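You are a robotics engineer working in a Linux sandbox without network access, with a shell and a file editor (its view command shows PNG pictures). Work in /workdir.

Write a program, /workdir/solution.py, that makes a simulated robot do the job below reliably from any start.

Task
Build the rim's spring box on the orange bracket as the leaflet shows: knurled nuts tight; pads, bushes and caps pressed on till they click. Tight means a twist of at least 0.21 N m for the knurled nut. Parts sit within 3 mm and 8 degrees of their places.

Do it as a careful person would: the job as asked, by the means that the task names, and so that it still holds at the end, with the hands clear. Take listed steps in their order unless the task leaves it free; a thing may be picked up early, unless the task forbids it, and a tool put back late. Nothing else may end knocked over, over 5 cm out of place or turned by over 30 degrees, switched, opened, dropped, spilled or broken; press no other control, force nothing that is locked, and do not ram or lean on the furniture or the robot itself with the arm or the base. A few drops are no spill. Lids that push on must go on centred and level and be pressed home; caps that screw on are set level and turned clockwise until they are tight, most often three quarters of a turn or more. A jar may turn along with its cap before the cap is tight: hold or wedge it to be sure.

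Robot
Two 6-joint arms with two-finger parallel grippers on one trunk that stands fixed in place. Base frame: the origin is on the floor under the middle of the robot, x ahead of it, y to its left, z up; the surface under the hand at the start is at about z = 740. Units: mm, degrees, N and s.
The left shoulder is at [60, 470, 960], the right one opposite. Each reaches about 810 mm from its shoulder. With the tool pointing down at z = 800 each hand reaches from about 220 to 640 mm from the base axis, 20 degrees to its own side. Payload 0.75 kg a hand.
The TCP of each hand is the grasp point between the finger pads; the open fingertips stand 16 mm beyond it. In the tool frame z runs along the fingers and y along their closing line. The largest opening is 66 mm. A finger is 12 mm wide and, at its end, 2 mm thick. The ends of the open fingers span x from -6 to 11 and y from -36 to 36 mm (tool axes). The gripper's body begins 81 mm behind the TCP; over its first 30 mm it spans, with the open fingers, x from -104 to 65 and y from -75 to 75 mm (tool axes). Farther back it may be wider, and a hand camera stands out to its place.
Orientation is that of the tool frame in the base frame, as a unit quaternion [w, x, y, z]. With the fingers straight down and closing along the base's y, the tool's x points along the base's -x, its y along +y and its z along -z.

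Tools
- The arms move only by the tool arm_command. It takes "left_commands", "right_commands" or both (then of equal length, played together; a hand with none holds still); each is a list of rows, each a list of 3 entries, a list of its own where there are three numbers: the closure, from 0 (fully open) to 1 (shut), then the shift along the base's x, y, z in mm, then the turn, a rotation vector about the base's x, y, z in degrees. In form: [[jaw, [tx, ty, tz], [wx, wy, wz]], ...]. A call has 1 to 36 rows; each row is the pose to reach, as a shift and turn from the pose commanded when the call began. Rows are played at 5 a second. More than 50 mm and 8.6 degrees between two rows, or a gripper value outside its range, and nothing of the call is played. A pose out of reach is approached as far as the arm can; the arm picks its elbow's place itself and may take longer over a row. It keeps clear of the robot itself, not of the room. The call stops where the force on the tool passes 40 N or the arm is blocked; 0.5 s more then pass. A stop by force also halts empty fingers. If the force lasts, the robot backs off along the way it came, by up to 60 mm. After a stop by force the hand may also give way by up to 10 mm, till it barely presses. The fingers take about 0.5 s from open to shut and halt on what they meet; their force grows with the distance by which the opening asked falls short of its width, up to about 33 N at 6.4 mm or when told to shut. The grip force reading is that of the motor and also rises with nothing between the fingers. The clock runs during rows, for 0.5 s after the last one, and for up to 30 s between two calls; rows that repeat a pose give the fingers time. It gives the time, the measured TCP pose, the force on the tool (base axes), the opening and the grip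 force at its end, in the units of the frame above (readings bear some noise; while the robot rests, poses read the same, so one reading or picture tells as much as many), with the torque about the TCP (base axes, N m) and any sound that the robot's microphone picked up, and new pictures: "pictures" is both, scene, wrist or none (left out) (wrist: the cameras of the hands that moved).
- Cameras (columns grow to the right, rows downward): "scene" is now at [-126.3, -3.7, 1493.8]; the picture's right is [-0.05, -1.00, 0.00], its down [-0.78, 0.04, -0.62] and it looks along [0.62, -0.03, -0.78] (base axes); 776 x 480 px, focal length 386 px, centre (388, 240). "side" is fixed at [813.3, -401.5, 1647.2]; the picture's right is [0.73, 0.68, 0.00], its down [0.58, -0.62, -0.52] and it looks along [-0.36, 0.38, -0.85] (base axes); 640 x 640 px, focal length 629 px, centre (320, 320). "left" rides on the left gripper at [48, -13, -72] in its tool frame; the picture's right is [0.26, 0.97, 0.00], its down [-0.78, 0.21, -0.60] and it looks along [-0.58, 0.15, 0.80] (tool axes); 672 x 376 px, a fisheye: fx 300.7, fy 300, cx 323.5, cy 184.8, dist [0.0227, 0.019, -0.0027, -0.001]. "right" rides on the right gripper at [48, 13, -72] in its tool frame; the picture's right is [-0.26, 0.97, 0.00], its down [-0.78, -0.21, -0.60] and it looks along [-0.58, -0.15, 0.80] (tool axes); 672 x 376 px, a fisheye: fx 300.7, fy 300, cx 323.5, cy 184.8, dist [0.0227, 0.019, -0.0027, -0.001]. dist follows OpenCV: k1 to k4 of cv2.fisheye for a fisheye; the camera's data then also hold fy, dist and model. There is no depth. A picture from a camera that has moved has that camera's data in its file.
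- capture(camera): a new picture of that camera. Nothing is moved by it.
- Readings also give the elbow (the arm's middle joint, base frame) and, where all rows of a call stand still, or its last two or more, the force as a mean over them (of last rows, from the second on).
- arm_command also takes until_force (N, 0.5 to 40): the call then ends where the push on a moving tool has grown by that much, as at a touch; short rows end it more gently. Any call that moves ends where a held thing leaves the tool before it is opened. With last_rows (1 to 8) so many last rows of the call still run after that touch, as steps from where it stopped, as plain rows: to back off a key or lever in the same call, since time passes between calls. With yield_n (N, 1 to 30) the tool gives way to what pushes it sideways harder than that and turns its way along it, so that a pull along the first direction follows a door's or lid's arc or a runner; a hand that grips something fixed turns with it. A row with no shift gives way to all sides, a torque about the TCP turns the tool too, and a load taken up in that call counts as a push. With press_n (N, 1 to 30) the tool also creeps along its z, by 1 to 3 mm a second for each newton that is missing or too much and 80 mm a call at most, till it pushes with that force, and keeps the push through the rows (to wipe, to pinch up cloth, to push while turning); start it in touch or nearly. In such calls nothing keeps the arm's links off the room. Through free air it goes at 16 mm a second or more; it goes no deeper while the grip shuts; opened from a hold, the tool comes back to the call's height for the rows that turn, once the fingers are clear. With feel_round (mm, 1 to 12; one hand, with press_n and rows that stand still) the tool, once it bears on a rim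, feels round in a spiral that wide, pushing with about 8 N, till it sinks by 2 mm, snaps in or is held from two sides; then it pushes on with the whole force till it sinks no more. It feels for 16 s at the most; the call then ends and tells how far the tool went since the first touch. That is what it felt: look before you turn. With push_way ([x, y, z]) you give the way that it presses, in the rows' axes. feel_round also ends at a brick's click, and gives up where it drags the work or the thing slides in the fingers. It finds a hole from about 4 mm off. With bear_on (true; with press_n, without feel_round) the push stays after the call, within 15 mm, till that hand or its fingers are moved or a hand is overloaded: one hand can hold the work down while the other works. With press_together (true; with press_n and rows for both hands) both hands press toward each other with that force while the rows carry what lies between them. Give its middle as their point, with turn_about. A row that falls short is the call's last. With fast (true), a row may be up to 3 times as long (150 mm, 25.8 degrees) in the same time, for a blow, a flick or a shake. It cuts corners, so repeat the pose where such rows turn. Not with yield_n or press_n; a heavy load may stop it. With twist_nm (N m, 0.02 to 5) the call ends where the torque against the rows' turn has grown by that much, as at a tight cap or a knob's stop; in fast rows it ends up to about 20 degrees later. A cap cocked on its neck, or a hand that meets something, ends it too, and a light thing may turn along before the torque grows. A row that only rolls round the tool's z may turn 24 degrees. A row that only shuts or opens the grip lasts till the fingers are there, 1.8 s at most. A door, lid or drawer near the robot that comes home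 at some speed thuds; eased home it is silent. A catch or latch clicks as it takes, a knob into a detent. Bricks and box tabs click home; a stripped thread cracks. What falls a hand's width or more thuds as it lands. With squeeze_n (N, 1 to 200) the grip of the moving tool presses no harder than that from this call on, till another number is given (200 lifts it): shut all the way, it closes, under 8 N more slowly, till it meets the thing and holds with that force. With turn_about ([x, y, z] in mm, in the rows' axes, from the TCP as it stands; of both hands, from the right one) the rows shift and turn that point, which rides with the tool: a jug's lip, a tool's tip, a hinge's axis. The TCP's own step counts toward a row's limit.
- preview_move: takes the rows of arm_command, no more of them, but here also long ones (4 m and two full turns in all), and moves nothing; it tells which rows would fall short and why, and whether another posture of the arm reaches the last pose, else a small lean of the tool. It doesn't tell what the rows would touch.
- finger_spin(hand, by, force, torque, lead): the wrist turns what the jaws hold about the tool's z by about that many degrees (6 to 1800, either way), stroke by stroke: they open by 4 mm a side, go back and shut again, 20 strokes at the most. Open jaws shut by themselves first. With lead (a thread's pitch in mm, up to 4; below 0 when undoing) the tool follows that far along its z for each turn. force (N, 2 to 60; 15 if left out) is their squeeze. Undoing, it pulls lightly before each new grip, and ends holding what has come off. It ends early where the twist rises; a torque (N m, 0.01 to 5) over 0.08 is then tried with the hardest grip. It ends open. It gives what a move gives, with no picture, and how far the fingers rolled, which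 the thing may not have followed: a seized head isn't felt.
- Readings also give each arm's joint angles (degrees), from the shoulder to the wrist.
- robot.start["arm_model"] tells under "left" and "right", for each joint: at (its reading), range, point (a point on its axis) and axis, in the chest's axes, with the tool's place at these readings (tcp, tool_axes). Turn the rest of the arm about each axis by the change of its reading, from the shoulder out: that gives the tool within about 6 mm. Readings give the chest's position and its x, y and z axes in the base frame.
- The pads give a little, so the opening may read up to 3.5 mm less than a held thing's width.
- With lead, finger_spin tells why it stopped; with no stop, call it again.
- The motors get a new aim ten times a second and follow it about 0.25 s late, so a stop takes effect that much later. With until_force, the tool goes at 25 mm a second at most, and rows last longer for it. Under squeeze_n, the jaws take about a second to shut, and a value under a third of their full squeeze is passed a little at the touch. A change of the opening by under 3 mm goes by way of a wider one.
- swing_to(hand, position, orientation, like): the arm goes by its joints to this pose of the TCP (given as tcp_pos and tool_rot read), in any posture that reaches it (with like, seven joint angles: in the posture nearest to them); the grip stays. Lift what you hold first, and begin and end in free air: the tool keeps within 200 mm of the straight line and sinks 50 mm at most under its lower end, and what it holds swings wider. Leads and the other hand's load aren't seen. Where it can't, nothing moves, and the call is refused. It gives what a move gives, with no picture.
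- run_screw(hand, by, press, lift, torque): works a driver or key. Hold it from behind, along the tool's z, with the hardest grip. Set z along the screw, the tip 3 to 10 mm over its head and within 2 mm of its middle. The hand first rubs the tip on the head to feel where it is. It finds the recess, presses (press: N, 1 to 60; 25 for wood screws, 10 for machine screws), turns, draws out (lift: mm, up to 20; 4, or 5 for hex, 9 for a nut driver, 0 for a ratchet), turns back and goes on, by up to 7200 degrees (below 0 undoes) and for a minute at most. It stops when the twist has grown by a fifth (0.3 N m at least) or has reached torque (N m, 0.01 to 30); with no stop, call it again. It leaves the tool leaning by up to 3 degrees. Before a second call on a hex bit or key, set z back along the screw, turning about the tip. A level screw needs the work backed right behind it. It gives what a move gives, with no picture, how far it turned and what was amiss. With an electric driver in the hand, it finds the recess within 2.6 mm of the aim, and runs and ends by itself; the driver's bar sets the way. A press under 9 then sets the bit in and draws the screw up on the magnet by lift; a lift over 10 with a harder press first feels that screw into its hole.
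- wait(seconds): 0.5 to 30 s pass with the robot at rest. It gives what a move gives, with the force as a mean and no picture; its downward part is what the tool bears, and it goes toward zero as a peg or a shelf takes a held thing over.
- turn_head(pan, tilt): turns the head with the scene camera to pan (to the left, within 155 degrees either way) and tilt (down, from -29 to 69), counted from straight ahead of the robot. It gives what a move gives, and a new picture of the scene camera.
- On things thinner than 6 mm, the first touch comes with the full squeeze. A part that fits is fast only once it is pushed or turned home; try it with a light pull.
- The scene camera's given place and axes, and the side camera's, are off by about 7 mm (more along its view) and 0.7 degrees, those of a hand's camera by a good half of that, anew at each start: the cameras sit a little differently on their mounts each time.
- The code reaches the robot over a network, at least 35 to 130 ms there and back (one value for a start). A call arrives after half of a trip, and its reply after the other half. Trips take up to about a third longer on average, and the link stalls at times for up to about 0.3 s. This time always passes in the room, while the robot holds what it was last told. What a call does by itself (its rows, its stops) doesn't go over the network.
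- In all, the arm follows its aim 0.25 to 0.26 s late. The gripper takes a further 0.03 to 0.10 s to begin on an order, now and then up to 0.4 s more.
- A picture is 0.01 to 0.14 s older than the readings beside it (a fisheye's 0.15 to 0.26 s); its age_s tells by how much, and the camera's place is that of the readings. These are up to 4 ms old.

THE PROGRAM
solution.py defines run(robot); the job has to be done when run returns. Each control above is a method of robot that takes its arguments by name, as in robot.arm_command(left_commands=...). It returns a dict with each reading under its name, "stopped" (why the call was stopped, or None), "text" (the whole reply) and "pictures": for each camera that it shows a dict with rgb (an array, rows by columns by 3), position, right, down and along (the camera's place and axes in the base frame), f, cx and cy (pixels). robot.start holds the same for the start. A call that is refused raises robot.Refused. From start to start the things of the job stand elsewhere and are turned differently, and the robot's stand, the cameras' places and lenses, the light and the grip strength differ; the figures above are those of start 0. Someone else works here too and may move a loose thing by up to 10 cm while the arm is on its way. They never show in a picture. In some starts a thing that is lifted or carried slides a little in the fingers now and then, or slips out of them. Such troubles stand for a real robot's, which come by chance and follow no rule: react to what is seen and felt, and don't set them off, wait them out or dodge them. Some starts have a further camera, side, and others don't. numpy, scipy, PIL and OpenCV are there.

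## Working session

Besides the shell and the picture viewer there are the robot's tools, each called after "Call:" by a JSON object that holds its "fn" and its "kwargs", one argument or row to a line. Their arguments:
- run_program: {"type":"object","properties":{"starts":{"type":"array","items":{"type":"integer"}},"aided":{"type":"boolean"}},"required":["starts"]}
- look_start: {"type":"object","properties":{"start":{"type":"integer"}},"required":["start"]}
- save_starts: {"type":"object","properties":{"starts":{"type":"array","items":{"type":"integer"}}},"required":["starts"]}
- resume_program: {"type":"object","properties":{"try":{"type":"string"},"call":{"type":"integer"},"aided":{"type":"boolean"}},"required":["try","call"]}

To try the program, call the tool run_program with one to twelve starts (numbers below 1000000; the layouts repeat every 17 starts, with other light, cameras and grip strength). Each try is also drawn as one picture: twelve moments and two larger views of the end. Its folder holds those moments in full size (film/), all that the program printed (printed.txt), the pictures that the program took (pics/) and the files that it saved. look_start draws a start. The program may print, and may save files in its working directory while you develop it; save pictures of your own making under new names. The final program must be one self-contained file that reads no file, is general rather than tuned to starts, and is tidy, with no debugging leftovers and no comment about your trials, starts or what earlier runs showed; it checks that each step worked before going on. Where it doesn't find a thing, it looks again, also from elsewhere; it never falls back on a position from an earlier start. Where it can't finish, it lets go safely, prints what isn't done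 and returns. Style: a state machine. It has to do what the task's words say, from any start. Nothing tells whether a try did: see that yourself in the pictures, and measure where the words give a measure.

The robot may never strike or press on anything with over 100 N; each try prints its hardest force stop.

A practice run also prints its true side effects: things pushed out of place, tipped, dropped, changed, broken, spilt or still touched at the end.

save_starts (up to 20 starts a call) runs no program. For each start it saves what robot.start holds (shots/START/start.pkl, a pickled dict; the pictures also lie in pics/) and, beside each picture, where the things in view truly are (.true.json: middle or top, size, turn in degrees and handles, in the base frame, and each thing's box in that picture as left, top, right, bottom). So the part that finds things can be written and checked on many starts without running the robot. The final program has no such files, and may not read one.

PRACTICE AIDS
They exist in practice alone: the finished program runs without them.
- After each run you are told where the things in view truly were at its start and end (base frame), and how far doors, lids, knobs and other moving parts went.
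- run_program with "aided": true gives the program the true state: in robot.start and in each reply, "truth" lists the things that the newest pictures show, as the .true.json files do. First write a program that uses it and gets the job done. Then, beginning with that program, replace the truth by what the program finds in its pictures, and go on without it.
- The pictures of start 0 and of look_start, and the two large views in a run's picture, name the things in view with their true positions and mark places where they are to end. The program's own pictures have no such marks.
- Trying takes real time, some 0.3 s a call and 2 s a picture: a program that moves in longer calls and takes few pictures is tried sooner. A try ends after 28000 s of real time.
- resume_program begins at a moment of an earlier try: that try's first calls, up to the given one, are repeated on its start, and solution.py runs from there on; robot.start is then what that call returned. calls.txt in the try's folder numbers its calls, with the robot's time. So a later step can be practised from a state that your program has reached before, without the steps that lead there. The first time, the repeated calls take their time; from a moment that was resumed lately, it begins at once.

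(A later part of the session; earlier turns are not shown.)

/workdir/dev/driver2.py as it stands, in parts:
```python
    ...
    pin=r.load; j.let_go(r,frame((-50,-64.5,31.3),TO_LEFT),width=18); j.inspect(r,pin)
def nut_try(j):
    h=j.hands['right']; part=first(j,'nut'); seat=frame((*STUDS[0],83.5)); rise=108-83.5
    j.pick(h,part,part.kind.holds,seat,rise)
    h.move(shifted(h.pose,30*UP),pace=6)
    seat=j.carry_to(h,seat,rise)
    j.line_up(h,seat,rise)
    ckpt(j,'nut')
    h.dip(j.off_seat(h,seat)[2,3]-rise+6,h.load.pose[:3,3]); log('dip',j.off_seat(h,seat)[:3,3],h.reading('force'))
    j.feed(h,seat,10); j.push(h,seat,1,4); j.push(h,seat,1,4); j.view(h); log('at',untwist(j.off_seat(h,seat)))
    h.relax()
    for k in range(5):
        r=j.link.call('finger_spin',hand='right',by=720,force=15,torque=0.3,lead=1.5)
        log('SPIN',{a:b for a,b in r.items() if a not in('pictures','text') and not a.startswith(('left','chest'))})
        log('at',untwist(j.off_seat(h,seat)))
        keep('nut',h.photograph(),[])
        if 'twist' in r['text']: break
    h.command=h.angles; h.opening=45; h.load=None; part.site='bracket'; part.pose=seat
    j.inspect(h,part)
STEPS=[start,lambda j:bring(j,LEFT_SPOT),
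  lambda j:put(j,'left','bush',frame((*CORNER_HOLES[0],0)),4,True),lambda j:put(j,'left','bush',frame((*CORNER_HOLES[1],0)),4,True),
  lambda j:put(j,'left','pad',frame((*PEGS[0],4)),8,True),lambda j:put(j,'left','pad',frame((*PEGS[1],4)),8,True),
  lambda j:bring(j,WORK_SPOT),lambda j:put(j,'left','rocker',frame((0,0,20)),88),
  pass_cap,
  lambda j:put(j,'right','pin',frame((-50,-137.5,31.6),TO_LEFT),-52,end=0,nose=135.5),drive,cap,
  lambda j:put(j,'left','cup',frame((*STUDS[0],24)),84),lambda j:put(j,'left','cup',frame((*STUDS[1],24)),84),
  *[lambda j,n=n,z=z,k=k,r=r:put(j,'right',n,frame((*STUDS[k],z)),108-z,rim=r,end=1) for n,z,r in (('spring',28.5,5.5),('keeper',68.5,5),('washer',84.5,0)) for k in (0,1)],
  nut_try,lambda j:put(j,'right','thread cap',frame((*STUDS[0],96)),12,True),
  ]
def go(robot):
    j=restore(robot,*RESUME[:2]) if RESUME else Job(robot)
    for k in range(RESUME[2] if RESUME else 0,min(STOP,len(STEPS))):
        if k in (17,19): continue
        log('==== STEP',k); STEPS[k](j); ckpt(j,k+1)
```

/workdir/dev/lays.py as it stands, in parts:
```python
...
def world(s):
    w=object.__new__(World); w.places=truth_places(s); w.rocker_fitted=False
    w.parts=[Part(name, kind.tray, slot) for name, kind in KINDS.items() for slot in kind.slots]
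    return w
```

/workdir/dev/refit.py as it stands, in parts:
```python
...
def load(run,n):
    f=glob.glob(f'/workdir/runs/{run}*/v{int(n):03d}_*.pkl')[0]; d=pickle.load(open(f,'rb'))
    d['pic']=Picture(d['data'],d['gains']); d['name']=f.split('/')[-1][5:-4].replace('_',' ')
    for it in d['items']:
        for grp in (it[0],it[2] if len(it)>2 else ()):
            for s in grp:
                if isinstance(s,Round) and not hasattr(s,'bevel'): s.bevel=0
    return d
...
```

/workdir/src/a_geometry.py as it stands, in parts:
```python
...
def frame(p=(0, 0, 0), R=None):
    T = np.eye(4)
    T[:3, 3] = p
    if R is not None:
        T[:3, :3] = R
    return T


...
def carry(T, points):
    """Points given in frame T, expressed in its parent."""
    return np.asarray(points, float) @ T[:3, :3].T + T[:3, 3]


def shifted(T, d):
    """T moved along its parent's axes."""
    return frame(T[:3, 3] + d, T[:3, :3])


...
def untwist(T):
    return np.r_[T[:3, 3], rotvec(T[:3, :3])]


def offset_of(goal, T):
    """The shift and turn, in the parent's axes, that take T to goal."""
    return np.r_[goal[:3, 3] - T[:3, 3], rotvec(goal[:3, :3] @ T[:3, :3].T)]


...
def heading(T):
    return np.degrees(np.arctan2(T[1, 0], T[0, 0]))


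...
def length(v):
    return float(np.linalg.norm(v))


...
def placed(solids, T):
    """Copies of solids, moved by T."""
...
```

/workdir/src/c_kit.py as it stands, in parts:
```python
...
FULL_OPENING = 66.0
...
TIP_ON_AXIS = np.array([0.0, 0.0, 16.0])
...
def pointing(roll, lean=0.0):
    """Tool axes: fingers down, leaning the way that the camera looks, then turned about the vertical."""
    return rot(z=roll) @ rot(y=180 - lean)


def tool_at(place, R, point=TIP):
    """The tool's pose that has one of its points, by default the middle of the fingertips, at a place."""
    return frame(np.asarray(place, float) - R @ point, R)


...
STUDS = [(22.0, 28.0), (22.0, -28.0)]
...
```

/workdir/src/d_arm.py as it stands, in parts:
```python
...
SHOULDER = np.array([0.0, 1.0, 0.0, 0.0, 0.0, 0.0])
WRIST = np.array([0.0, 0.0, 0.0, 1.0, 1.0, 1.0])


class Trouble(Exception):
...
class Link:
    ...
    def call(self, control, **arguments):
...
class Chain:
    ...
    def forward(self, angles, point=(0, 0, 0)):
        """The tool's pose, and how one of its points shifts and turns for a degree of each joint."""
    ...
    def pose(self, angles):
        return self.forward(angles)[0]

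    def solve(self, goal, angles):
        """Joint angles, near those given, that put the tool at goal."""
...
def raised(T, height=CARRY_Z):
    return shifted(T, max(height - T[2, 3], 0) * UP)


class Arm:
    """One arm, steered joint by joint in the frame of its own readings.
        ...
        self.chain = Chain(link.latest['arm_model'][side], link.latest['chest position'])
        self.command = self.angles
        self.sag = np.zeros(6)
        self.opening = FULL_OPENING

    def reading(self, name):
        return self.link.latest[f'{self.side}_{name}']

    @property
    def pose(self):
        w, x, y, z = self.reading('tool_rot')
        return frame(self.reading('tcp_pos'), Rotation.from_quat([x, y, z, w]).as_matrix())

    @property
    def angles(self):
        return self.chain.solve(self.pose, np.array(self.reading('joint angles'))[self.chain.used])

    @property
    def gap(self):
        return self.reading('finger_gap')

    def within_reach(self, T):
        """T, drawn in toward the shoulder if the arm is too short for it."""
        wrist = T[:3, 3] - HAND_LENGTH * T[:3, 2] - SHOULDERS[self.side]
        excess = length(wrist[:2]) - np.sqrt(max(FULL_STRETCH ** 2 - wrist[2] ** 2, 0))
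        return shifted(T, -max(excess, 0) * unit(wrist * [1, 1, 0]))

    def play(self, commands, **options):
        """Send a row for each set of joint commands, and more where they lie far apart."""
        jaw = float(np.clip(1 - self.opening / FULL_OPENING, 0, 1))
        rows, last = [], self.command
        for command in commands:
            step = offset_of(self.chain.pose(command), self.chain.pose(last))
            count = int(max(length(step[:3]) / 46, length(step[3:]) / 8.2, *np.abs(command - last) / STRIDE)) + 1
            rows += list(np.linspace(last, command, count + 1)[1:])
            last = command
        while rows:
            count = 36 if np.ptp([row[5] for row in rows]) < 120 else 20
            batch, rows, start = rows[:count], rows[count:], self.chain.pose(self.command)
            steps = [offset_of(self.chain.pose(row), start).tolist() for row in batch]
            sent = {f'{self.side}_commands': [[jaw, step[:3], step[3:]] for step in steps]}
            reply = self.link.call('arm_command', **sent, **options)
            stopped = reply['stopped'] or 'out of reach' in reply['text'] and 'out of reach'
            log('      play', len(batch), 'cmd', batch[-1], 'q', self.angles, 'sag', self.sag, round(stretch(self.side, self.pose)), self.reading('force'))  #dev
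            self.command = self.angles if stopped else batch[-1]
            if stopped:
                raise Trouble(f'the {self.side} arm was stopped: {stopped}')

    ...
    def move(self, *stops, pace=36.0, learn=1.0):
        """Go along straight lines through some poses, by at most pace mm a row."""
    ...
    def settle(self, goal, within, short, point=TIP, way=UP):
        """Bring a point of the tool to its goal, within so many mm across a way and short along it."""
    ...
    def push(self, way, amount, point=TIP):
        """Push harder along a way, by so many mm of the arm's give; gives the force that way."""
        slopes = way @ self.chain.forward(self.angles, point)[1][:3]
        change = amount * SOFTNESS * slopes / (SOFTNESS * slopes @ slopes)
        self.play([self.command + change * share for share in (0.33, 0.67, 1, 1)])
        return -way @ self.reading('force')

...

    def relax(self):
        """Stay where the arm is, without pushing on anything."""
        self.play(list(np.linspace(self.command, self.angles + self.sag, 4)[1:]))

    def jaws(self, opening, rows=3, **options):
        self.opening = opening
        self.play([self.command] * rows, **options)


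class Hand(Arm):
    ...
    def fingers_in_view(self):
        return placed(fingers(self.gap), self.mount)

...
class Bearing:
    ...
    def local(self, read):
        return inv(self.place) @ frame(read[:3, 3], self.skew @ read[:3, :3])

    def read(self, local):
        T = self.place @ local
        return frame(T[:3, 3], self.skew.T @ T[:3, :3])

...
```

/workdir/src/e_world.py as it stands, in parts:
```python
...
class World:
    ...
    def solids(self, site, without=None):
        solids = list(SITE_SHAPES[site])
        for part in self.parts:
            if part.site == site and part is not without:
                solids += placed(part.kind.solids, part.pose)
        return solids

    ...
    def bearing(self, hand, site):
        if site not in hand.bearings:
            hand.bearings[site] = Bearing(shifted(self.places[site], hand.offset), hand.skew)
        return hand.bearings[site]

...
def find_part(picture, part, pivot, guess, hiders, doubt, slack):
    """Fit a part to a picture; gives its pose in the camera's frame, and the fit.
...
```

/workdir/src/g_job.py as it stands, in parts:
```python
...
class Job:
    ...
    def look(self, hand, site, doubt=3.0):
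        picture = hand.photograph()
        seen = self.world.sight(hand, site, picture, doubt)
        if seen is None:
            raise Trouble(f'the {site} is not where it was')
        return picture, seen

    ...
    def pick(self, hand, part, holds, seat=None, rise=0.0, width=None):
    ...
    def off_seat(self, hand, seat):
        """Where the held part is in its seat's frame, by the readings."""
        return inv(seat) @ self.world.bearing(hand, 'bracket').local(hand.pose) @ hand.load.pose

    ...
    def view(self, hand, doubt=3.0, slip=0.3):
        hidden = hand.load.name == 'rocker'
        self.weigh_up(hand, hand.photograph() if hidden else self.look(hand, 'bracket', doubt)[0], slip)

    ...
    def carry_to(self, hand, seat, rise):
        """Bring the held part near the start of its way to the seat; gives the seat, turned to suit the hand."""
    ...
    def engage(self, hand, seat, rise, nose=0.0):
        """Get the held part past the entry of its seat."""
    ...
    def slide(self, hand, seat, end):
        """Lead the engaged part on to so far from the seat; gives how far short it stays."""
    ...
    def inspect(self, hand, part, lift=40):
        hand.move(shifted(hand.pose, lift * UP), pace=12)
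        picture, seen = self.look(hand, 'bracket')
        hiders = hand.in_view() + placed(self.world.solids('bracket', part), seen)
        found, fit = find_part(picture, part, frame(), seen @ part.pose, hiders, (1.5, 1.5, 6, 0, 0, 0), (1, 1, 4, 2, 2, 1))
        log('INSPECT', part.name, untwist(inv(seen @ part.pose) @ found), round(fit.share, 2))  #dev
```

```bash
cd /workdir; W=330 ./L 040 "CKPT nut" "survey|settle|play| part |sight |in hand|off " | head -50
```

```text
576 CKPT nut call 576
577 dip [-0.6 -0.2 22.1] [0.5, 1.7, 2.8]
578 feed 10 [0.1 -0.5 12.3] [0. -0.2 0.2] [7.7, 11.2, -2.4]
579 push 4 -4.2 [-0. -0.7 10.3] [0.1 -0.3 0.2] [1.5, 2.5, -4.2]
580 push 4 -2.8 [-0.3 -0.7 10.3] [0.1 -0.3 0.2] [0.3, 0.6, -2.8]
581 at [0.7 -0.6 10. 0.3 -0.1 0.5]
583 SAID fingers rolled: 407.0 | strokes: 4
583 SPIN {'stopped': None, 'time': 1097.5, 'right_tcp_pos': [329.7, 30.1, 847.6], 'right_tool_rot': [-0.023, 0.694, 0.72, 0.024], 'right_force': [2.4, 4.6, 0.3], 'right_mean force': [2.85, 5.47, 0.93], 'right_torque': [-0.14, 0.01, 0.03], 'right_finger_gap': 65.8, 'right_gripper_force': 0.0, 'right_joint angles': [61.0, 48.5, 0.
583 at [1.4 0.1 3.2 6.3 1. -147.5]
585 SAID fingers rolled: 3.0 | strokes: 3 | stopped: the arm has no room for the strokes
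585 SPIN {'stopped': 'the arm has no room for the strokes', 'time': 1124.7, 'right_tcp_pos': [329.0, 27.4, 843.2], 'right_tool_rot': [-0.028, 0.835, 0.549, 0.013], 'right_force': [-2.3, -4.3, 1.2], 'right_torque': [0.15, -0.14, 0.09], 'right_finger_gap': 26.6, 'right_gripper_force': 16.4, 'right_joint angles': [60.8, 48.5, 0.0, 
585 at [-1.4 -0.5 -1.2 6.2 1.9 -173.]
587 SAID fingers rolled: 375.0 | strokes: 8
587 SPIN {'stopped': None, 'time': 1189.8, 'right_tcp_pos': [329.8, 29.4, 844.0], 'right_tool_rot': [-0.027, 0.73, 0.683, 0.016], 'right_force': [1.2, 3.0, 0.3], 'right_mean force': [1.77, 3.18, 1.05], 'right_torque': [-0.13, 0.03, 0.02], 'right_finger_gap': 41.1, 'right_gripper_force': 0.1, 'right_joint angles': [60.8, 49.1, 0.
587 at [0.6 -0.1 -0.4 5.7 2. -153.4]
589 SAID fingers rolled: 156.0 | strokes: 6 | stopped: the arm has no room for the strokes
589 SPIN {'stopped': 'the arm has no room for the strokes', 'time': 1244.8, 'right_tcp_pos': [329.6, 28.4, 843.1], 'right_tool_rot': [-0.03, 0.807, 0.589, 0.011], 'right_force': [1.2, 2.0, -0.3], 'right_torque': [-0.02, -0.11, 0.04], 'right_finger_gap': 27.3, 'right_gripper_force': 16.1, 'right_joint angles': [60.7, 49.1, 0.0, 5
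589 at [-0.4 -0.4 -1.3 5.9 2.5 -167.4]
591 SAID fingers rolled: 582.0 | strokes: 7
591 SPIN {'stopped': None, 'time': 1309.7, 'right_tcp_pos': [329.8, 29.3, 824.4], 'right_tool_rot': [-0.031, 0.735, 0.677, 0.014], 'right_force': [2.6, 4.6, 0.2], 'right_mean force': [2.0, 3.94, -0.07], 'right_torque': [-0.09, -0.02, 0.04], 'right_finger_gap': 42.1, 'right_gripper_force': 0.1, 'right_joint angles': [60.6, 50.5, 
591 at [0.5 -0. -20. 5.8 2.7 -154.3]
594 INSPECT nut [0.5 -0.2 1.3 -0.2 0.1 -0.] 0.84
594 CKPT 21 call 594
594 ==== STEP 21
594 hold thread cap tool [1.8 -4.8 42.] [22, 21, 24, 27, 30, 33, 36, 39, 42]
602 gap 14.7 33.0
604 place [2.6 -4.5 60.] 19
608 line up 0.5 11.7 [-0.1 0.2 0.2]
609 dip [-0.7 -0.2 6.8] [-1.4, -2.8, 1.5]
610 feed -2.0 [-0.7 0.1 1.3] [-0. 0.1 0.1] [6.1, 10.6, 0.1]
610 short 3.3358490850389444
611 push 5 0.3 [-0.7 -0. 1.3] [0. -0.5 0.1] [2.1, 4.1, 0.3]
612 push 5 0.5 [-1. -0.1 1.4] [-0. -0.6 0.1] [1.4, 3.7, 0.5]
613 push 5 2.4 [-1. -0.2 1.3] [-0. -0.6 0.1] [0.3, 2.4, 2.4]
614 push 5 6.8 [-1. -0.3 1.2] [-0.1 -0.7 0.1] [1.8, 2.9, 6.8]
615 push 5 7.4 [-1.1 -0.3 1.1] [-0.1 -0.7 0.1] [2.2, 5.9, 7.4]
616 SAID heard: snap
616 push 5 11.5 [-0.9 -0.3 0.1] [0. -0.7 0.2] [5.8, 10.4, 11.5]
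617 clicked True
618 at [0. -0.2 0.7 0.1 -1. 0.8]
622 INSPECT thread cap [-0. -0.2 0.7 -0.2 -0.2 -0.] 0.89
622 CKPT 22 call 622
```

```bash
cd /workdir; grep -n "SPIN" runs/040_start0/log.txt | cut -c330-1100; grep -n "SAID" runs/040_start0/log.txt | tail -8 | cut -c1-400; ls runs/040_start0 | tail -30; tail -50 runs/040_start0/calls.txt | head -22 | cut -c1-200
```

```text
[61.0, 48.5, 0.0, 54.5, 2.0, 73.7, 148.4], 'right_elbow': [186.8, -238.8, 1118.5], 'head pan, tilt': [-0.1, 48.0], 'fingers rolled': 407.0, 'strokes': 4}
.8, 48.5, 0.0, 55.2, 2.3, 73.4, 173.5], 'right_elbow': [189.9, -238.5, 1114.4], 'head pan, tilt': [-0.1, 48.0], 'fingers rolled': 3.0, 'strokes': 3}
[60.8, 49.1, 0.0, 54.1, 2.6, 74.1, 153.8], 'right_elbow': [189.1, -236.1, 1112.7], 'head pan, tilt': [-0.1, 48.0], 'fingers rolled': 375.0, 'strokes': 8}
7, 49.1, 0.0, 54.3, 2.7, 74.0, 167.7], 'right_elbow': [189.1, -236.1, 1112.7], 'head pan, tilt': [-0.1, 48.0], 'fingers rolled': 156.0, 'strokes': 6}
: [60.6, 50.5, 0.0, 55.3, 3.0, 71.6, 154.5], 'right_elbow': [193.1, -235.7, 1105.8], 'head pan, tilt': [-0.1, 48.0], 'fingers rolled': 582.0, 'strokes': 7}
215:[1097.5 #583] SAID fingers rolled: 407.0 | strokes: 4
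218:[1124.7 #585] SAID fingers rolled: 3.0 | strokes: 3 | stopped: the arm has no room for the strokes
221:[1189.8 #587] SAID fingers rolled: 375.0 | strokes: 8
224:[1244.8 #589] SAID fingers rolled: 156.0 | strokes: 6 | stopped: the arm has no room for the strokes
227:[1309.7 #591] SAID fingers rolled: 582.0 | strokes: 7
283:[1359.1 #616] SAID heard: snap
v040_nut.pkl
v041_right_tray.pkl
v042_nut.pkl
v043_bracket.pkl
v044_nut.pkl
v045_bracket.pkl
v046_nut.pkl
v047_nut.pkl
v048_bracket.pkl
v049_nut.pkl
v050_nut.pkl
v051_nut.pkl
v052_nut.pkl
v053_nut.pkl
v054_nut.pkl
v055_nut.pkl
v056_bracket.pkl
v057_nut.pkl
v058_right_tray.pkl
v059_thread_cap.pkl
v060_right_tray.pkl
v061_thread_cap.pkl
v062_bracket.pkl
v063_thread_cap.pkl
v064_bracket.pkl
v065_thread_cap.pkl
v066_bracket.pkl
v067_thread_cap.pkl
v068_bracket.pkl
v069_thread_cap.pkl
573 1024.4 s arm_command
574 1024.5 s capture
575 1027.1 s arm_command
576 1027.1 s capture
577 1029.4 s arm_command
578 1031.2 s arm_command
579 1032.6 s arm_command
580 1034.0 s arm_command
581 1034.1 s capture
582 1036.0 s arm_command
583 1097.5 s finger_spin
584 1097.5 s capture
585 1124.7 s finger_spin
586 1124.8 s capture
587 1189.8 s finger_spin
588 1189.9 s capture
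589 1244.8 s finger_spin
590 1244.9 s capture
591 1309.7 s finger_spin
592 1309.8 s capture
593 1311.8 s arm_command
594 1311.9 s capture
```

```bash
cd /workdir; cat dev/show.py; python3 dev/show.py 040 3 0.8 crop=170,60,560,376 raw 49 51 52 53 54 55 >/dev/null; cat runs/040_start0/printed.txt | head -20; ls runs/040_start0 | head -20; python3 - <<'E'
import json
t=json.load(open('/workdir/shots/0/pics/000_scene.true.json')) if __import__('os').path.exists('/workdir/shots/0/pics/000_scene.true.json') else None
print([ (x.get('name'),x.get('middle'),x.get('size')) for x in (t if isinstance(t,list) else t['things']) if 'nut' in x.get('name','') or 'spring' in x.get('name','')or 'keep' in x.get('name','')] if t else None)
E
```

```text
"""show.py rundir cols scale [crop=x0,y0,x1,y1] [raw] ids... -> m.png"""
import sys,glob; sys.path.insert(0,'/workdir/dev')
from viz import *
from e_world import *
run=glob.glob(f'/workdir/runs/{sys.argv[1]}*')[0]; cols=int(sys.argv[2]); sc=float(sys.argv[3]); ims=[]; crop=None; raw=False
for a in sys.argv[4:]:
    if a.startswith('crop='): crop=[int(v) for v in a[5:].split(',')]; continue
    if a=='raw': raw=True; continue
    if a=='over': raw=False; continue
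    r=run
    if ':' in a: r=glob.glob(f'/workdir/runs/{a.split(":")[0]}*')[0]; a=a.split(':')[1]
    f=glob.glob(f'{r}/v{int(a):03d}_*.pkl')[0]; d=pickle.load(open(f,'rb'))
    pic=Picture(d['data'],d['gains']); S=max(sc,1)
    im=overlay(pic,[] if raw else d['items'],S)
    if pic.fisheye: im=im[::-1,::-1]
    if crop: im=im[int(crop[1]*S):int(crop[3]*S),int(crop[0]*S):int(crop[2]*S)]
    im=np.ascontiguousarray(im)
    if sc<1: im=cv2.resize(im,None,fx=sc,fy=sc,interpolation=cv2.INTER_AREA)
    cv2.putText(im,f.split('/')[-1][:-4],(4,14),0,0.45,(255,255,0),1); ims.append(im)
mont(ims,cols,flip=False)
calls.txt
ck_17.pkl
ck_19.pkl
ck_21.pkl
ck_22.pkl
ck_nut.pkl
film
film.png
log.txt
pics
printed.txt
solution.py
v001_right_tray.pkl
v002_keeper.pkl
v003_right_tray.pkl
v004_keeper.pkl
v005_keeper.pkl
v006_bracket.pkl
v007_keeper.pkl
v008_keeper.pkl
[('spring cup', None, [32.0, 32.0, 10.0]), ('coil spring', None, [26.0, 26.0, 45.0]), ('spring keeper', None, [28.0, 28.0, 13.0]), ('keeper washer', None, [24.0, 24.0, 2.0]), ('spring cup', None, [32.0, 32.0, 10.0]), ('coil spring', None, [26.0, 26.0, 45.0]), ('spring keeper', None, [28.0, 28.0, 13.0]), ('keeper washer', None, [24.0, 24.0, 2.0]), ('knurled nut', None, [28.0, 28.0, 12.0])]
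```

View /workdir/m.png

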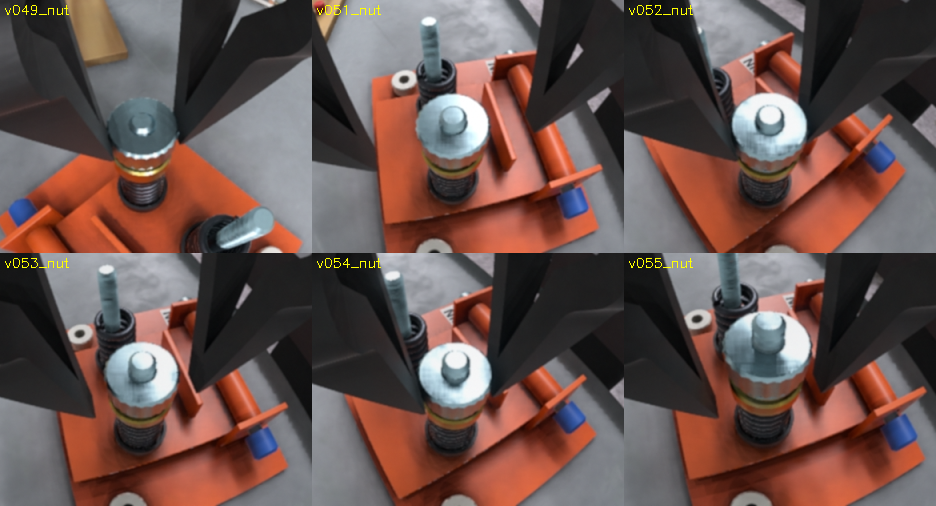

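```bash
cd /workdir
python3 - <<'E'
s=open('dev/driver2.py').read()
a=s.index("    for k in range(5):\n        r=j.link.call('finger_spin'"); b=s.index("    h.command=h.angles; h.opening=45")
s=s[:a]+'''    def roll(to,pace,**opt):
        while abs(to-h.command[5])>0.01:
            d=float(np.clip(to-h.command[5],-160,160)); n=int(np.ceil(abs(d)/pace)); ax=h.chain.pose(h.command)[:3,2]
            jaw=float(np.clip(1-h.opening/66,0,1))
            r=j.link.call('arm_command',right_commands=[[jaw,[0,0,0],(ax*d*min(k+1,n)/n).tolist()] for k in range(n+1)],**opt)
            log('  roll',round(d),'q6',h.angles,'torque',r['right_torque'],r['right_force'],r['right_finger_gap'],r['stopped'])
            if r['stopped']:
                h.command=np.r_[h.command[:5],h.angles[5]]; return True
            h.command=h.command+[0,0,0,0,0,d]
        return False
    def measure():
        pic,seen=j.look(h,'bracket',8)
        hiders=h.fingers_in_view()+placed(j.world.solids('bracket',part),seen)
        found,fit=find_part(pic,part,frame(),seen@part.pose,hiders,(1.5,1.5,6,0,0,0),(1,1,4,2,2,1))
        part.pose=frame((*STUDS[0],(inv(seen)@found)[2,3]))
        log('NUT',untwist(inv(seen)@found),round(fit.share,2),'tips',carry(j.world.bearing(h,'bracket').local(h.pose),TIP_ON_AXIS))
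    roll(150,15,twist_nm=0.3)
    z=seat[2,3]+j.off_seat(h,seat)[2,3]
    h.jaws(42,squeeze_n=200); h.load=None; part.site='bracket'; part.pose=frame((*STUDS[0],z)); measure()
    tight=0
    for k in range(14):
        roll(0,22); measure()
        b=j.world.bearing(h,'bracket'); goal=b.read(tool_at(part.pose[:3,3]+[0,0,3],pointing(heading(b.local(h.pose))+180),TIP_ON_AXIS))
        log('miss',offset_of(goal,h.pose))
        if length(offset_of(goal,h.pose)[:3])>2.2: h.settle(goal,1.2,1.5,TIP_ON_AXIS)
        roll(-150,22)
        h.jaws(0,rows=5,squeeze_n=30)
        stop=roll(150,15 if not tight else 3,twist_nm=0.3)
        if stop:
            tight+=1
            r=j.link.call('wait',seconds=1); log('held',r['right_torque'],h.angles)
        h.jaws(42,squeeze_n=200); log('open',h.angles,h.reading('torque'))
        if tight==2: break
    roll(0,22); measure()
    j.inspect(h,part); return
'''+s[b:]
open('dev/driver2.py','w').write(s)
E
cp dev/driver2.py solution.py
```

```text
(no output)
```

Call:
{"fn": "resume_program", "kwargs": {
  "try": "034_start0",
  "call": 494
}}

```text
start 0: the program ran to its end; ended at 1061 s after 104 calls; force stops 0; side effects: sb base is still touched; picture: runs/041_start0/film.png
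truly, at the start (base frame, mm): rim bracket middle [587.0, 13.0, 794.0], turned -82.0 degrees; rocker plate middle [647.0, 245.0, 754.0], turned -95.0 degrees; hinge pin middle [671.0, -267.0, 770.0], turned 0.0 degrees; spring cup middle [471.0, 290.0, 757.0], turned -117.0 degrees; coil spring middle [574.0, -196.0, 774.0], turned -99.0 degrees; spring keeper middle [559.0, -295.0, 758.0], turned -99.0 degrees; keeper washer middle [521.0, -188.0, 761.0], turned -99.0 degrees; spring cup middle [448.0, 245.0, 757.0], turned -117.0 degrees; coil spring middle [566.0, -245.0, 774.0], turned -29.0 degrees; spring keeper middle [551.0, -344.0, 758.0], turned -99.0 degrees; keeper washer middle [514.0, -238.0, 761.0], turned -99.0 degrees; pin cap middle [670.0, -147.0, 770.0], turned 0.0 degrees; bump pad middle [447.0, 358.0, 760.0], turned -117.0 degrees; mounting bush middle [402.0, 269.0, 759.0], turned -117.0 degrees; knurled nut middle [507.0, -287.0, 758.0], turned -99.0 degrees; thread cap middle [463.0, -230.0, 759.0], turned -99.0 degrees
truly, at the end (base frame, mm): rim bracket middle [310.0, 0.0, 794.0], turned -91.0 degrees; rocker plate middle [316.0, 1.0, 775.0], turned -92.0 degrees; hinge pin middle [261.0, 3.0, 771.0], turned -1.0 degrees; spring cup middle [332.0, -28.0, 770.0], turned -138.0 degrees; coil spring middle [332.0, 27.0, 791.0], turned -78.0 degrees; spring keeper middle [332.0, 28.0, 815.0], turned -51.0 degrees; keeper washer middle [333.0, 28.0, 822.0], turned -121.0 degrees; spring cup middle [332.0, 28.0, 770.0], turned -16.0 degrees; coil spring middle [333.0, -29.0, 791.0], turned 11.0 degrees; spring keeper middle [551.0, -344.0, 758.0], turned -99.0 degrees; keeper washer middle [514.0, -237.0, 761.0], turned -99.0 degrees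; pin cap middle [262.0, 68.0, 771.0], turned -1.0 degrees; mounting bush middle [354.0, -74.0, 748.0], turned -131.0 degrees; knurled nut middle [249.0, 635.0, 752.0], turned 62.0 degrees; thread cap middle [463.0, -230.0, 759.0], turned -99.0 degrees; bump pad middle [369.0, 29.0, 753.0], turned 136.0 degrees
```

```bash
cd /workdir; W=200 ./L 041 "STEP 20" "survey|settle|play| part |sight " | head -50
```

```text
557 ==== STEP 20
557 hold nut tool [0. 0. 54.] [4]
563 gap 26.5 32.6
563 off [-0.9 -0.6 0.]
564 off [-0.5 -1.1 0.3]
564 in hand nut [-0.9 -0. 0.1 -0. 0.1 -0.] 0.74
565 place [0. -0.1 60.] 2
567 in hand nut [-1.2 -0.1 1. -0. 1.4 0.] 0.64
569 in hand nut [-0.1 -0.1 0. -0. 0. 0.] 0.68
569 line up 1.6 8.4 [-0.1 0.3 0.1]
571 in hand nut [-0. -0.1 0. -0. 0. 0.] 0.66
571 line up 0.3 8.5 [0.2 -0. -0.2]
571 CKPT nut call 571
572 dip [-0.2 -0.5 22.1] [1.0, 0.9, 1.8]
573 feed 10 [0.9 -0.7 17.5] [-0.1 -0.8 0.] [4.5, 7.6, -0.4]
574 push 4 0.2 [1. -0.9 13.4] [-0. -1.1 0.] [6.0, 10.0, 0.2]
575 push 4 -3.7 [0.5 -0.9 14.6] [-0.2 -0.9 0.] [0.0, -1.4, -3.7]
576 in hand nut [-0.1 -0. 0.1 -0. 0. 0.] 0.59
576 at [1.1 -1. 14.4 0.1 -0.8 0.1]
578 roll 148 q6 [61.7 47.9 51.8 -0.2 78.7 150.4] torque [0.17, 0.0, -0.01] [-4.9, -9.0, -0.5] 26.5 None
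580 NUT [23.1 28.1 102.1 -0.1 0.7 -0.] 0.18 tips [19.6 24. 111.]
581 roll -150 q6 [61.5 47.2 55.8 0.5 74.3 0.3] torque [0.0, -0.06, -0.03] [2.7, 8.1, -2.5] 42.5 None
582 NUT [21.1 27.3 94.1 0.3 -0.3 -0.] 0.23 tips [19.6 26.3 96.5]
582 miss [2.8 2.2 0.5 -1.6 1.4 0.]
585 roll -150 q6 [60.8 52.4 46.1 1.9 83.3 -149.9] torque [0.09, 0.0, -0.01] [-4.9, -8.1, 0.2] 42.5 None
587 roll 160 q6 [61.1 50.6 50.2 1.1 78.8 9.1] torque [0.16, -0.01, 0.14] [2.1, 2.7, 2.0] 9.1 None
588 SAID stopped in row 8 (right hand): the held thing left the tool; the commanded pose is now the measured one
588 roll 140 q6 [62.1 51.2 48.8 0.8 80.8 87.3] torque [-0.11, 0.0, 0.05] [1.6, 3.6, 0.4] 0.3 stopped in row 8 (right hand): the held thing left the tool; the commanded pose is now the measured one
589 held [-0.12, 0.06, 0.0] [62.2 51.1 48.9 0.7 80.8 87.1]
590 open [62.2 51.1 49.5 0.6 80.2 87.1] [0.01, 0.08, -0.01]
591 roll -87 q6 [62. 51.3 49.5 1.3 80.2 -0.1] torque [-0.08, 0.04, 0.0] [1.2, 2.7, -0.6] 41.6 None
592 NUT [21.3 27.8 87. 0.4 -0.4 0.] 0.39 tips [10.1 29.8 88.4]
592 miss [11.7 -2.4 1.6 1.3 -0.6 -0.]
596 roll -150 q6 [61.1 51.3 47.4 0.8 81.7 -149.9] torque [0.05, -0.01, 0.0] [-3.6, -6.0, 0.8] 41.6 None
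598 Traceback (most recent call last):
 try: go(robot)
 log('==== STEP',k); STEPS[k](j); ckpt(j,k+1)
 stop=roll(150,15 if not tight else 3,twist_nm=0.3)
 r=j.link.call('arm_command',right_commands=[[jaw,[0,0,0],(ax*d*min(k+1,n)/n).tolist()] for k in range(n+1)],**opt)
 raise Trouble(f'{control} was refused: {refusal}') from None
d_arm.Trouble: arm_command was refused: the rows must be a list of 1 to 36 entries
```

View /workdir/runs/041_start0/film.png

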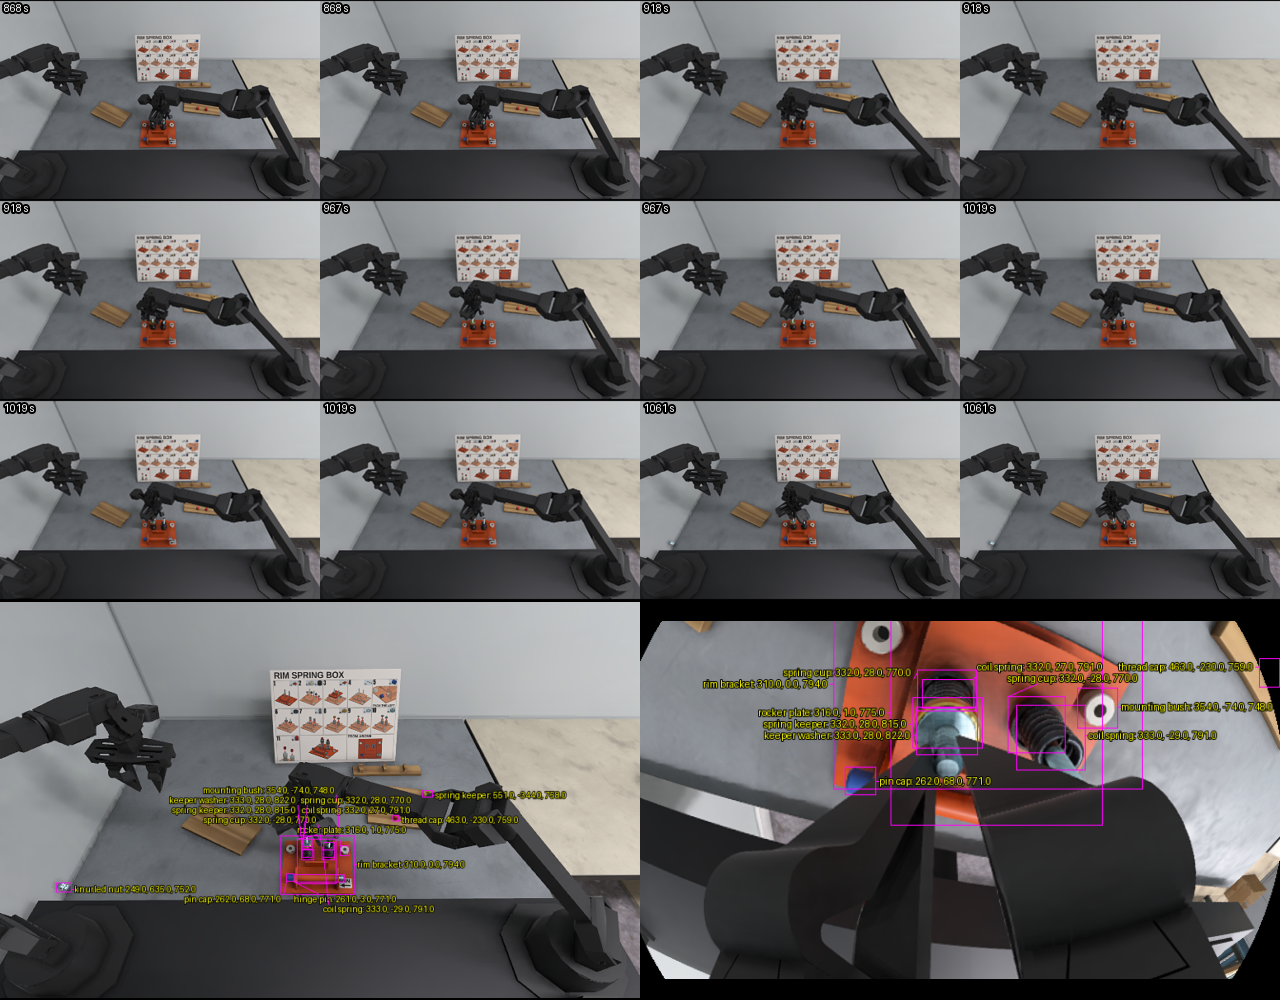

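```bash
cd /workdir; W=200 ./L 041 "CKPT nut" "survey| part |sight |in hand|Trace" | head -42; grep -n "SAID" runs/034_start0/log.txt | cut -c1-330 | tail -5
```

```text
571 CKPT nut call 571
572 play 5 cmd [61.2 48.5 52.3 1. 78.6 1.8] q [61.2 47.9 52. 1. 78.6 1.8] sag [0. -1. 0.8 0. -0.5 0.] 568 [1.0, 0.9, 1.8]
572 dip [-0.2 -0.5 22.1] [1.0, 0.9, 1.8]
573 play 6 cmd [61.4 45.8 55.9 0.7 74.6 1.6] q [61.3 46.8 55. 0.7 75.1 1.7] sag [0. -1. 0.8 0. -0.5 0.] 562 [4.5, 7.6, -0.4]
573 feed 10 [0.9 -0.7 17.5] [-0.1 -0.8 0.] [4.5, 7.6, -0.4]
574 play 4 cmd [61.4 46.2 56.1 0.7 74.6 1.6] q [61.3 46.8 55.9 0.8 73.9 1.6] sag [0. -1. 0.8 0. -0.5 0.] 560 [6.0, 10.0, 0.2]
574 push 4 0.2 [1. -0.9 13.4] [-0. -1.1 0.] [6.0, 10.0, 0.2]
575 play 4 cmd [61.4 46.5 56.3 0.7 74.6 1.6] q [61.3 46.8 55.7 0.6 74.4 1.7] sag [0. -1. 0.8 0. -0.5 0.] 561 [0.0, -1.4, -3.7]
575 push 4 -3.7 [0.5 -0.9 14.6] [-0.2 -0.9 0.] [0.0, -1.4, -3.7]
576 at [1.1 -1. 14.4 0.1 -0.8 0.1]
577 play 3 cmd [61.3 45.8 56.4 0.7 73.9 1.8] q [61.3 46.7 56.1 0.6 73.7 1.7] sag [0. -1. 0.8 0. -0.5 0.] 560 [7.4, 12.2, -0.5]
578 roll 148 q6 [61.7 47.9 51.8 -0.2 78.7 150.4] torque [0.17, 0.0, -0.01] [-4.9, -9.0, -0.5] 26.5 None
579 play 3 cmd [61.3 45.8 56.4 0.7 73.9 150.] q [61.7 48. 51.7 -0.2 78.7 150.4] sag [0. -1. 0.8 0. -0.5 0.] 569 [3.0, 4.5, 0.9]
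580 NUT [23.1 28.1 102.1 -0.1 0.7 -0.] 0.18 tips [19.6 24. 111.]
581 roll -150 q6 [61.5 47.2 55.8 0.5 74.3 0.3] torque [0.0, -0.06, -0.03] [2.7, 8.1, -2.5] 42.5 None
582 NUT [21.1 27.3 94.1 0.3 -0.3 -0.] 0.23 tips [19.6 26.3 96.5]
582 miss [2.8 2.2 0.5 -1.6 1.4 0.]
582 settle [-2.4 -1.7 -0.5] 3.0 -0.5 tilt 2.2
583 play 3 cmd [61.5 46.3 56.6 0.4 73.4 0.5] q [61.6 47.2 55.8 0.1 74.1 0.4] sag [0. -1. 0.8 0. -0.5 0.] 561 [-0.8, -1.9, -1.2]
583 settle [-0.9 -1.3 -0.2] 1.6 -0.2 tilt 2.6
584 play 9 cmd [61.1 50.1 51.4 1.3 78.2 -0.2] q [61.3 50. 50.2 1. 79.1 -0.1] sag [0. -1. 0.8 0.1 -0.7 0.] 571 [1.6, 1.3, 1.5]
584 settle [-0.4 1. 1.6] 1.1 1.6 tilt 0.3
585 roll -150 q6 [60.8 52.4 46.1 1.9 83.3 -149.9] torque [0.09, 0.0, -0.01] [-4.9, -8.1, 0.2] 42.5 None
586 play 5 cmd [61.1 50.1 51.4 1.3 78.2 -150.] q [60.9 52.3 46.2 1.9 83.1 -150.2] sag [-0.1 -0.9 0.8 0.1 -0.6 -0.] 578 [0.8, 0.6, 4.0]
587 roll 160 q6 [61.1 50.6 50.2 1.1 78.8 9.1] torque [0.16, -0.01, 0.14] [2.1, 2.7, 2.0] 9.1 None
588 SAID stopped in row 8 (right hand): the held thing left the tool; the commanded pose is now the measured one
588 roll 140 q6 [62.1 51.2 48.8 0.8 80.8 87.3] torque [-0.11, 0.0, 0.05] [1.6, 3.6, 0.4] 0.3 stopped in row 8 (right hand): the held thing left the tool; the commanded pose is now the measured one
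589 held [-0.12, 0.06, 0.0] [62.2 51.1 48.9 0.7 80.8 87.1]
590 play 3 cmd [61.1 50.1 51.4 1.3 78.2 87.3] q [62.2 51.1 49.5 0.6 80.2 87.1] sag [-0.1 -0.9 0.8 0.1 -0.6 -0.] 573 [1.7, 3.0, 0.8]
590 open [62.2 51.1 49.5 0.6 80.2 87.1] [0.01, 0.08, -0.01]
591 roll -87 q6 [62. 51.3 49.5 1.3 80.2 -0.1] torque [-0.08, 0.04, 0.0] [1.2, 2.7, -0.6] 41.6 None
592 NUT [21.3 27.8 87. 0.4 -0.4 0.] 0.39 tips [10.1 29.8 88.4]
592 miss [11.7 -2.4 1.6 1.3 -0.6 -0.]
592 settle [-11.8 2. -1.6] 12.0 -1.6 tilt 1.4
593 play 10 cmd [60.7 50.9 51.5 1.7 77.7 -1.5] q [61.4 51. 49.2 1.9 79.7 -1.7] sag [-0.1 -0.9 0.8 0.1 -0.6 -0.] 573 [0.7, 1.7, 2.9]
593 settle [-6.6 4. 3.1] 7.7 3.1 tilt 1.0
594 play 9 cmd [60.3 50.7 52.2 0.9 77. -1.2] q [61. 50.8 50. 1.3 79.1 -1.8] sag [-0.5 -1. 1.5 -0.3 -1.4 0.2] 572 [0.1, 1.1, 2.0]
594 settle [-2.4 0.2 0.7] 2.4 0.7 tilt 0.8
595 play 3 cmd [60.4 49.8 51.6 0.7 77.4 -0.3] q [61. 50.9 49.8 0.7 79.2 -1.] sag [-0.6 -1.1 1.6 -0.3 -1.7 0.5] 572 [2.4, 3.2, -1.4]
595 settle [-0.3 -0.4 0.9] 0.5 0.9 tilt 0.7
596 roll -150 q6 [61.1 51.3 47.4 0.8 81.7 -149.9] torque [0.05, -0.01, 0.0] [-3.6, -6.0, 0.8] 41.6 None
597 play 5 cmd [60.4 49.8 51.6 0.7 77.4 -150.] q [61.1 51.3 47.4 0.8 81.8 -150.4] sag [-0.6 -1.1 1.6 -0.3 -1.9 0.5] 576 [-3.9, -8.4, 1.8]
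68:[ 781.5 #452] SAID the right tool went since the first touch: [0.2, 4.3, -7.3] | stopped in row 3 (right hand): it sank and bears again, or is held from two sides; the commanded pose is now the measured one
143:[ 848.0 #482] SAID the right tool went since the first touch: [-1.4, -1.6, -1.5]
158:[ 863.9 #488] SAID the right tool went since the first touch: [0.9, 1.8, -6.3] | stopped in row 3 (right hand): it sank and bears again, or is held from two sides; the commanded pose is now the measured one
207:[ 895.0 #506] SAID stopped in row 2 (right hand): the held thing left the tool; the commanded pose is now the measured one
```

```bash
cd /workdir
python3 - <<'E'
s=open('src/d_arm.py').read()
s=s.replace('''    def relax(self):''','''    def roll(self, angle, pace=21.0, **options):
        """Turn the last joint alone to an angle, by pace degrees a row; gives why it stopped, if it did."""
        while abs(angle - self.command[5]) > 0.01:
            turn = float(np.clip(angle - self.command[5], -min(160, 30 * pace), min(160, 30 * pace)))
            axis = self.chain.pose(self.command)[:3, 2]
            shares = [*np.linspace(0, 1, int(abs(turn) / pace) + 2)[1:], 1]
            rows = [[self.jaw, [0, 0, 0], (axis * turn * share).tolist()] for share in shares]
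            stopped = self.link.call('arm_command', **{f'{self.side}_commands': rows}, **options)['stopped']
            log('      roll', round(turn), 'q', self.angles, self.reading('torque'), self.reading('force'), self.gap)  #dev
            self.command = self.angles if stopped else self.command + turn * ROLL
            if stopped:
                return stopped
        return None

    def true_up(self):
        """Learn the true axis of the commanded pose, so that a roll leaves the other joints at rest.

        The wrist's joints show how the tool sways in a half turn. This needs free air.
        """
        back = self.command[5]
        for end in (90, -90, 90):
            self.roll(-end)
            angles, first = self.angles, self.chain.pose(self.command)
            self.roll(end)
            sway, second = (self.angles - angles)[3:5], self.chain.pose(self.command)
            slopes = np.linalg.inv(self.chain.forward(self.command)[1])[3:5, 3:] @ (second - first)[:3, :2]
            tilt = np.linalg.solve(slopes, sway)
            command = self.chain.solve(second @ frame(R=rot(*tilt)), self.command)
            self.sag, self.command = self.sag + command - self.command, command
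            log('true up', sway, tilt.round(2).tolist(), self.sag)  #dev
            if length(sway) < 0.4:
                break
        self.roll(back)

    def relax(self):''')
s=s.replace('''        jaw = float(np.clip(1 - self.opening / FULL_OPENING, 0, 1))
        rows, last''','''        rows, last''').replace("[[jaw, step[:3], step[3:]] for","[[self.jaw, step[:3], step[3:]] for")
s=s.replace('''    def within_reach(self, T):''','''    @property
    def jaw(self):
        return float(np.clip(1 - self.opening / FULL_OPENING, 0, 1))

    def within_reach(self, T):''')
s=s.replace("WRIST = np.array([0.0, 0.0, 0.0, 1.0, 1.0, 1.0])\n","WRIST = np.array([0.0, 0.0, 0.0, 1.0, 1.0, 1.0])\nROLL = np.array([0.0, 0.0, 0.0, 0.0, 0.0, 1.0])\n")
open('src/d_arm.py','w').write(s)
s=open('dev/driver2.py').read()
a=s.index("def nut_try(j):"); b=s.index("STEPS=[")
s=s[:a]+'''def nut_try(j):
    h=j.hands['right']; part=first(j,'nut'); seat=frame((*STUDS[0],83.5)); rise=108-83.5
    h.move(raised(h.pose)); h.true_up()
    j.pick(h,part,part.kind.holds,seat,rise)
    h.move(shifted(h.pose,30*UP),pace=6)
    seat=j.carry_to(h,seat,rise)
    j.engage(h,seat,rise)
    j.slide(h,seat,8)
    for k in range(6):
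        if j.push(h,seat,1,4)>6: break
    j.view(h); log('at',untwist(j.off_seat(h,seat)))
    def measure():
        pic,seen=j.look(h,'bracket',8)
        hiders=h.fingers_in_view()+placed(j.world.solids('bracket',part),seen)
        found,fit=find_part(pic,part,frame(),seen@part.pose,hiders,(1.5,1.5,6,0,0,0),(1,1,4,2,2,1))
        part.pose=frame((*STUDS[0],(inv(seen)@found)[2,3]))
        log('NUT',untwist(inv(seen)@found),round(fit.share,2),'tips',carry(j.world.bearing(h,'bracket').local(h.pose),TIP_ON_AXIS))
    h.roll(150,15,twist_nm=0.3)
    z=seat[2,3]+j.off_seat(h,seat)[2,3]
    h.jaws(44,squeeze_n=200); h.load=None; part.site='bracket'; part.pose=frame((*STUDS[0],z)); measure()
    tight=0
    for k in range(14):
        h.roll(0); measure()
        b=j.world.bearing(h,'bracket'); goal=b.read(tool_at(part.pose[:3,3]+[0,0,3],pointing(heading(b.local(h.pose))+180),TIP_ON_AXIS))
        log('miss',offset_of(goal,h.pose))
        if length(offset_of(goal,h.pose)[:3])>2.2: h.settle(goal,1.2,1.5,TIP_ON_AXIS)
        h.roll(-150)
        h.jaws(0,rows=5,squeeze_n=30)
        stop=h.roll(150,15 if not tight else 4,twist_nm=0.3)
        if stop:
            tight+=1
            r=j.link.call('wait',seconds=1); log('held',r['right_torque'],h.angles)
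        h.jaws(44,squeeze_n=200); log('open',h.angles,h.reading('torque'))
        if tight==2: break
    h.roll(0); measure()
    j.inspect(h,part)
'''+s[b:]
s=s.replace("STOP=22","STOP=21")
open('dev/driver2.py','w').write(s)
E
cp dev/driver2.py solution.py
```

```text
(no output)
```

Call:
{"fn": "resume_program", "kwargs": {
  "try": "034_start0",
  "call": 494
}}

```text
start 0: the program ran to its end; ended at 1272 s after 204 calls; force stops 0; side effects: none; picture: runs/042_start0/film.png
truly, at the start (base frame, mm): rim bracket middle [587.0, 13.0, 794.0], turned -82.0 degrees; rocker plate middle [647.0, 245.0, 754.0], turned -95.0 degrees; hinge pin middle [671.0, -267.0, 770.0], turned 0.0 degrees; spring cup middle [471.0, 290.0, 757.0], turned -117.0 degrees; coil spring middle [574.0, -196.0, 774.0], turned -99.0 degrees; spring keeper middle [559.0, -295.0, 758.0], turned -99.0 degrees; keeper washer middle [521.0, -188.0, 761.0], turned -99.0 degrees; spring cup middle [448.0, 245.0, 757.0], turned -117.0 degrees; coil spring middle [566.0, -245.0, 774.0], turned -29.0 degrees; spring keeper middle [551.0, -344.0, 758.0], turned -99.0 degrees; keeper washer middle [514.0, -238.0, 761.0], turned -99.0 degrees; pin cap middle [670.0, -147.0, 770.0], turned 0.0 degrees; bump pad middle [447.0, 358.0, 760.0], turned -117.0 degrees; mounting bush middle [402.0, 269.0, 759.0], turned -117.0 degrees; knurled nut middle [507.0, -287.0, 758.0], turned -99.0 degrees; thread cap middle [463.0, -230.0, 759.0], turned -99.0 degrees
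truly, at the end (base frame, mm): rim bracket middle [301.0, -42.0, 794.0], turned -109.0 degrees; rocker plate middle [306.0, -43.0, 775.0], turned -110.0 degrees; hinge pin middle [255.0, -24.0, 771.0], turned -19.0 degrees; spring cup middle [312.0, -75.0, 770.0], turned -155.0 degrees; coil spring middle [330.0, -22.0, 790.0], turned -167.0 degrees; spring keeper middle [330.0, -22.0, 814.0], turned 3.0 degrees; keeper washer middle [331.0, -22.0, 822.0], turned -58.0 degrees; spring cup middle [331.0, -23.0, 770.0], turned -48.0 degrees; coil spring middle [311.0, -74.0, 791.0], turned -4.0 degrees; spring keeper middle [551.0, -344.0, 758.0], turned -99.0 degrees; keeper washer middle [514.0, -237.0, 761.0], turned -99.0 degrees; pin cap middle [276.0, 37.0, 771.0], turned -19.0 degrees; mounting bush middle [319.0, -126.0, 748.0], turned -149.0 degrees; knurled nut middle [331.0, -23.0, 829.0], turned -107.0 degrees; thread cap middle [463.0, -230.0, 759.0], turned -99.0 degrees; bump pad middle [365.0, -32.0, 753.0], turned 118.0 degrees
```

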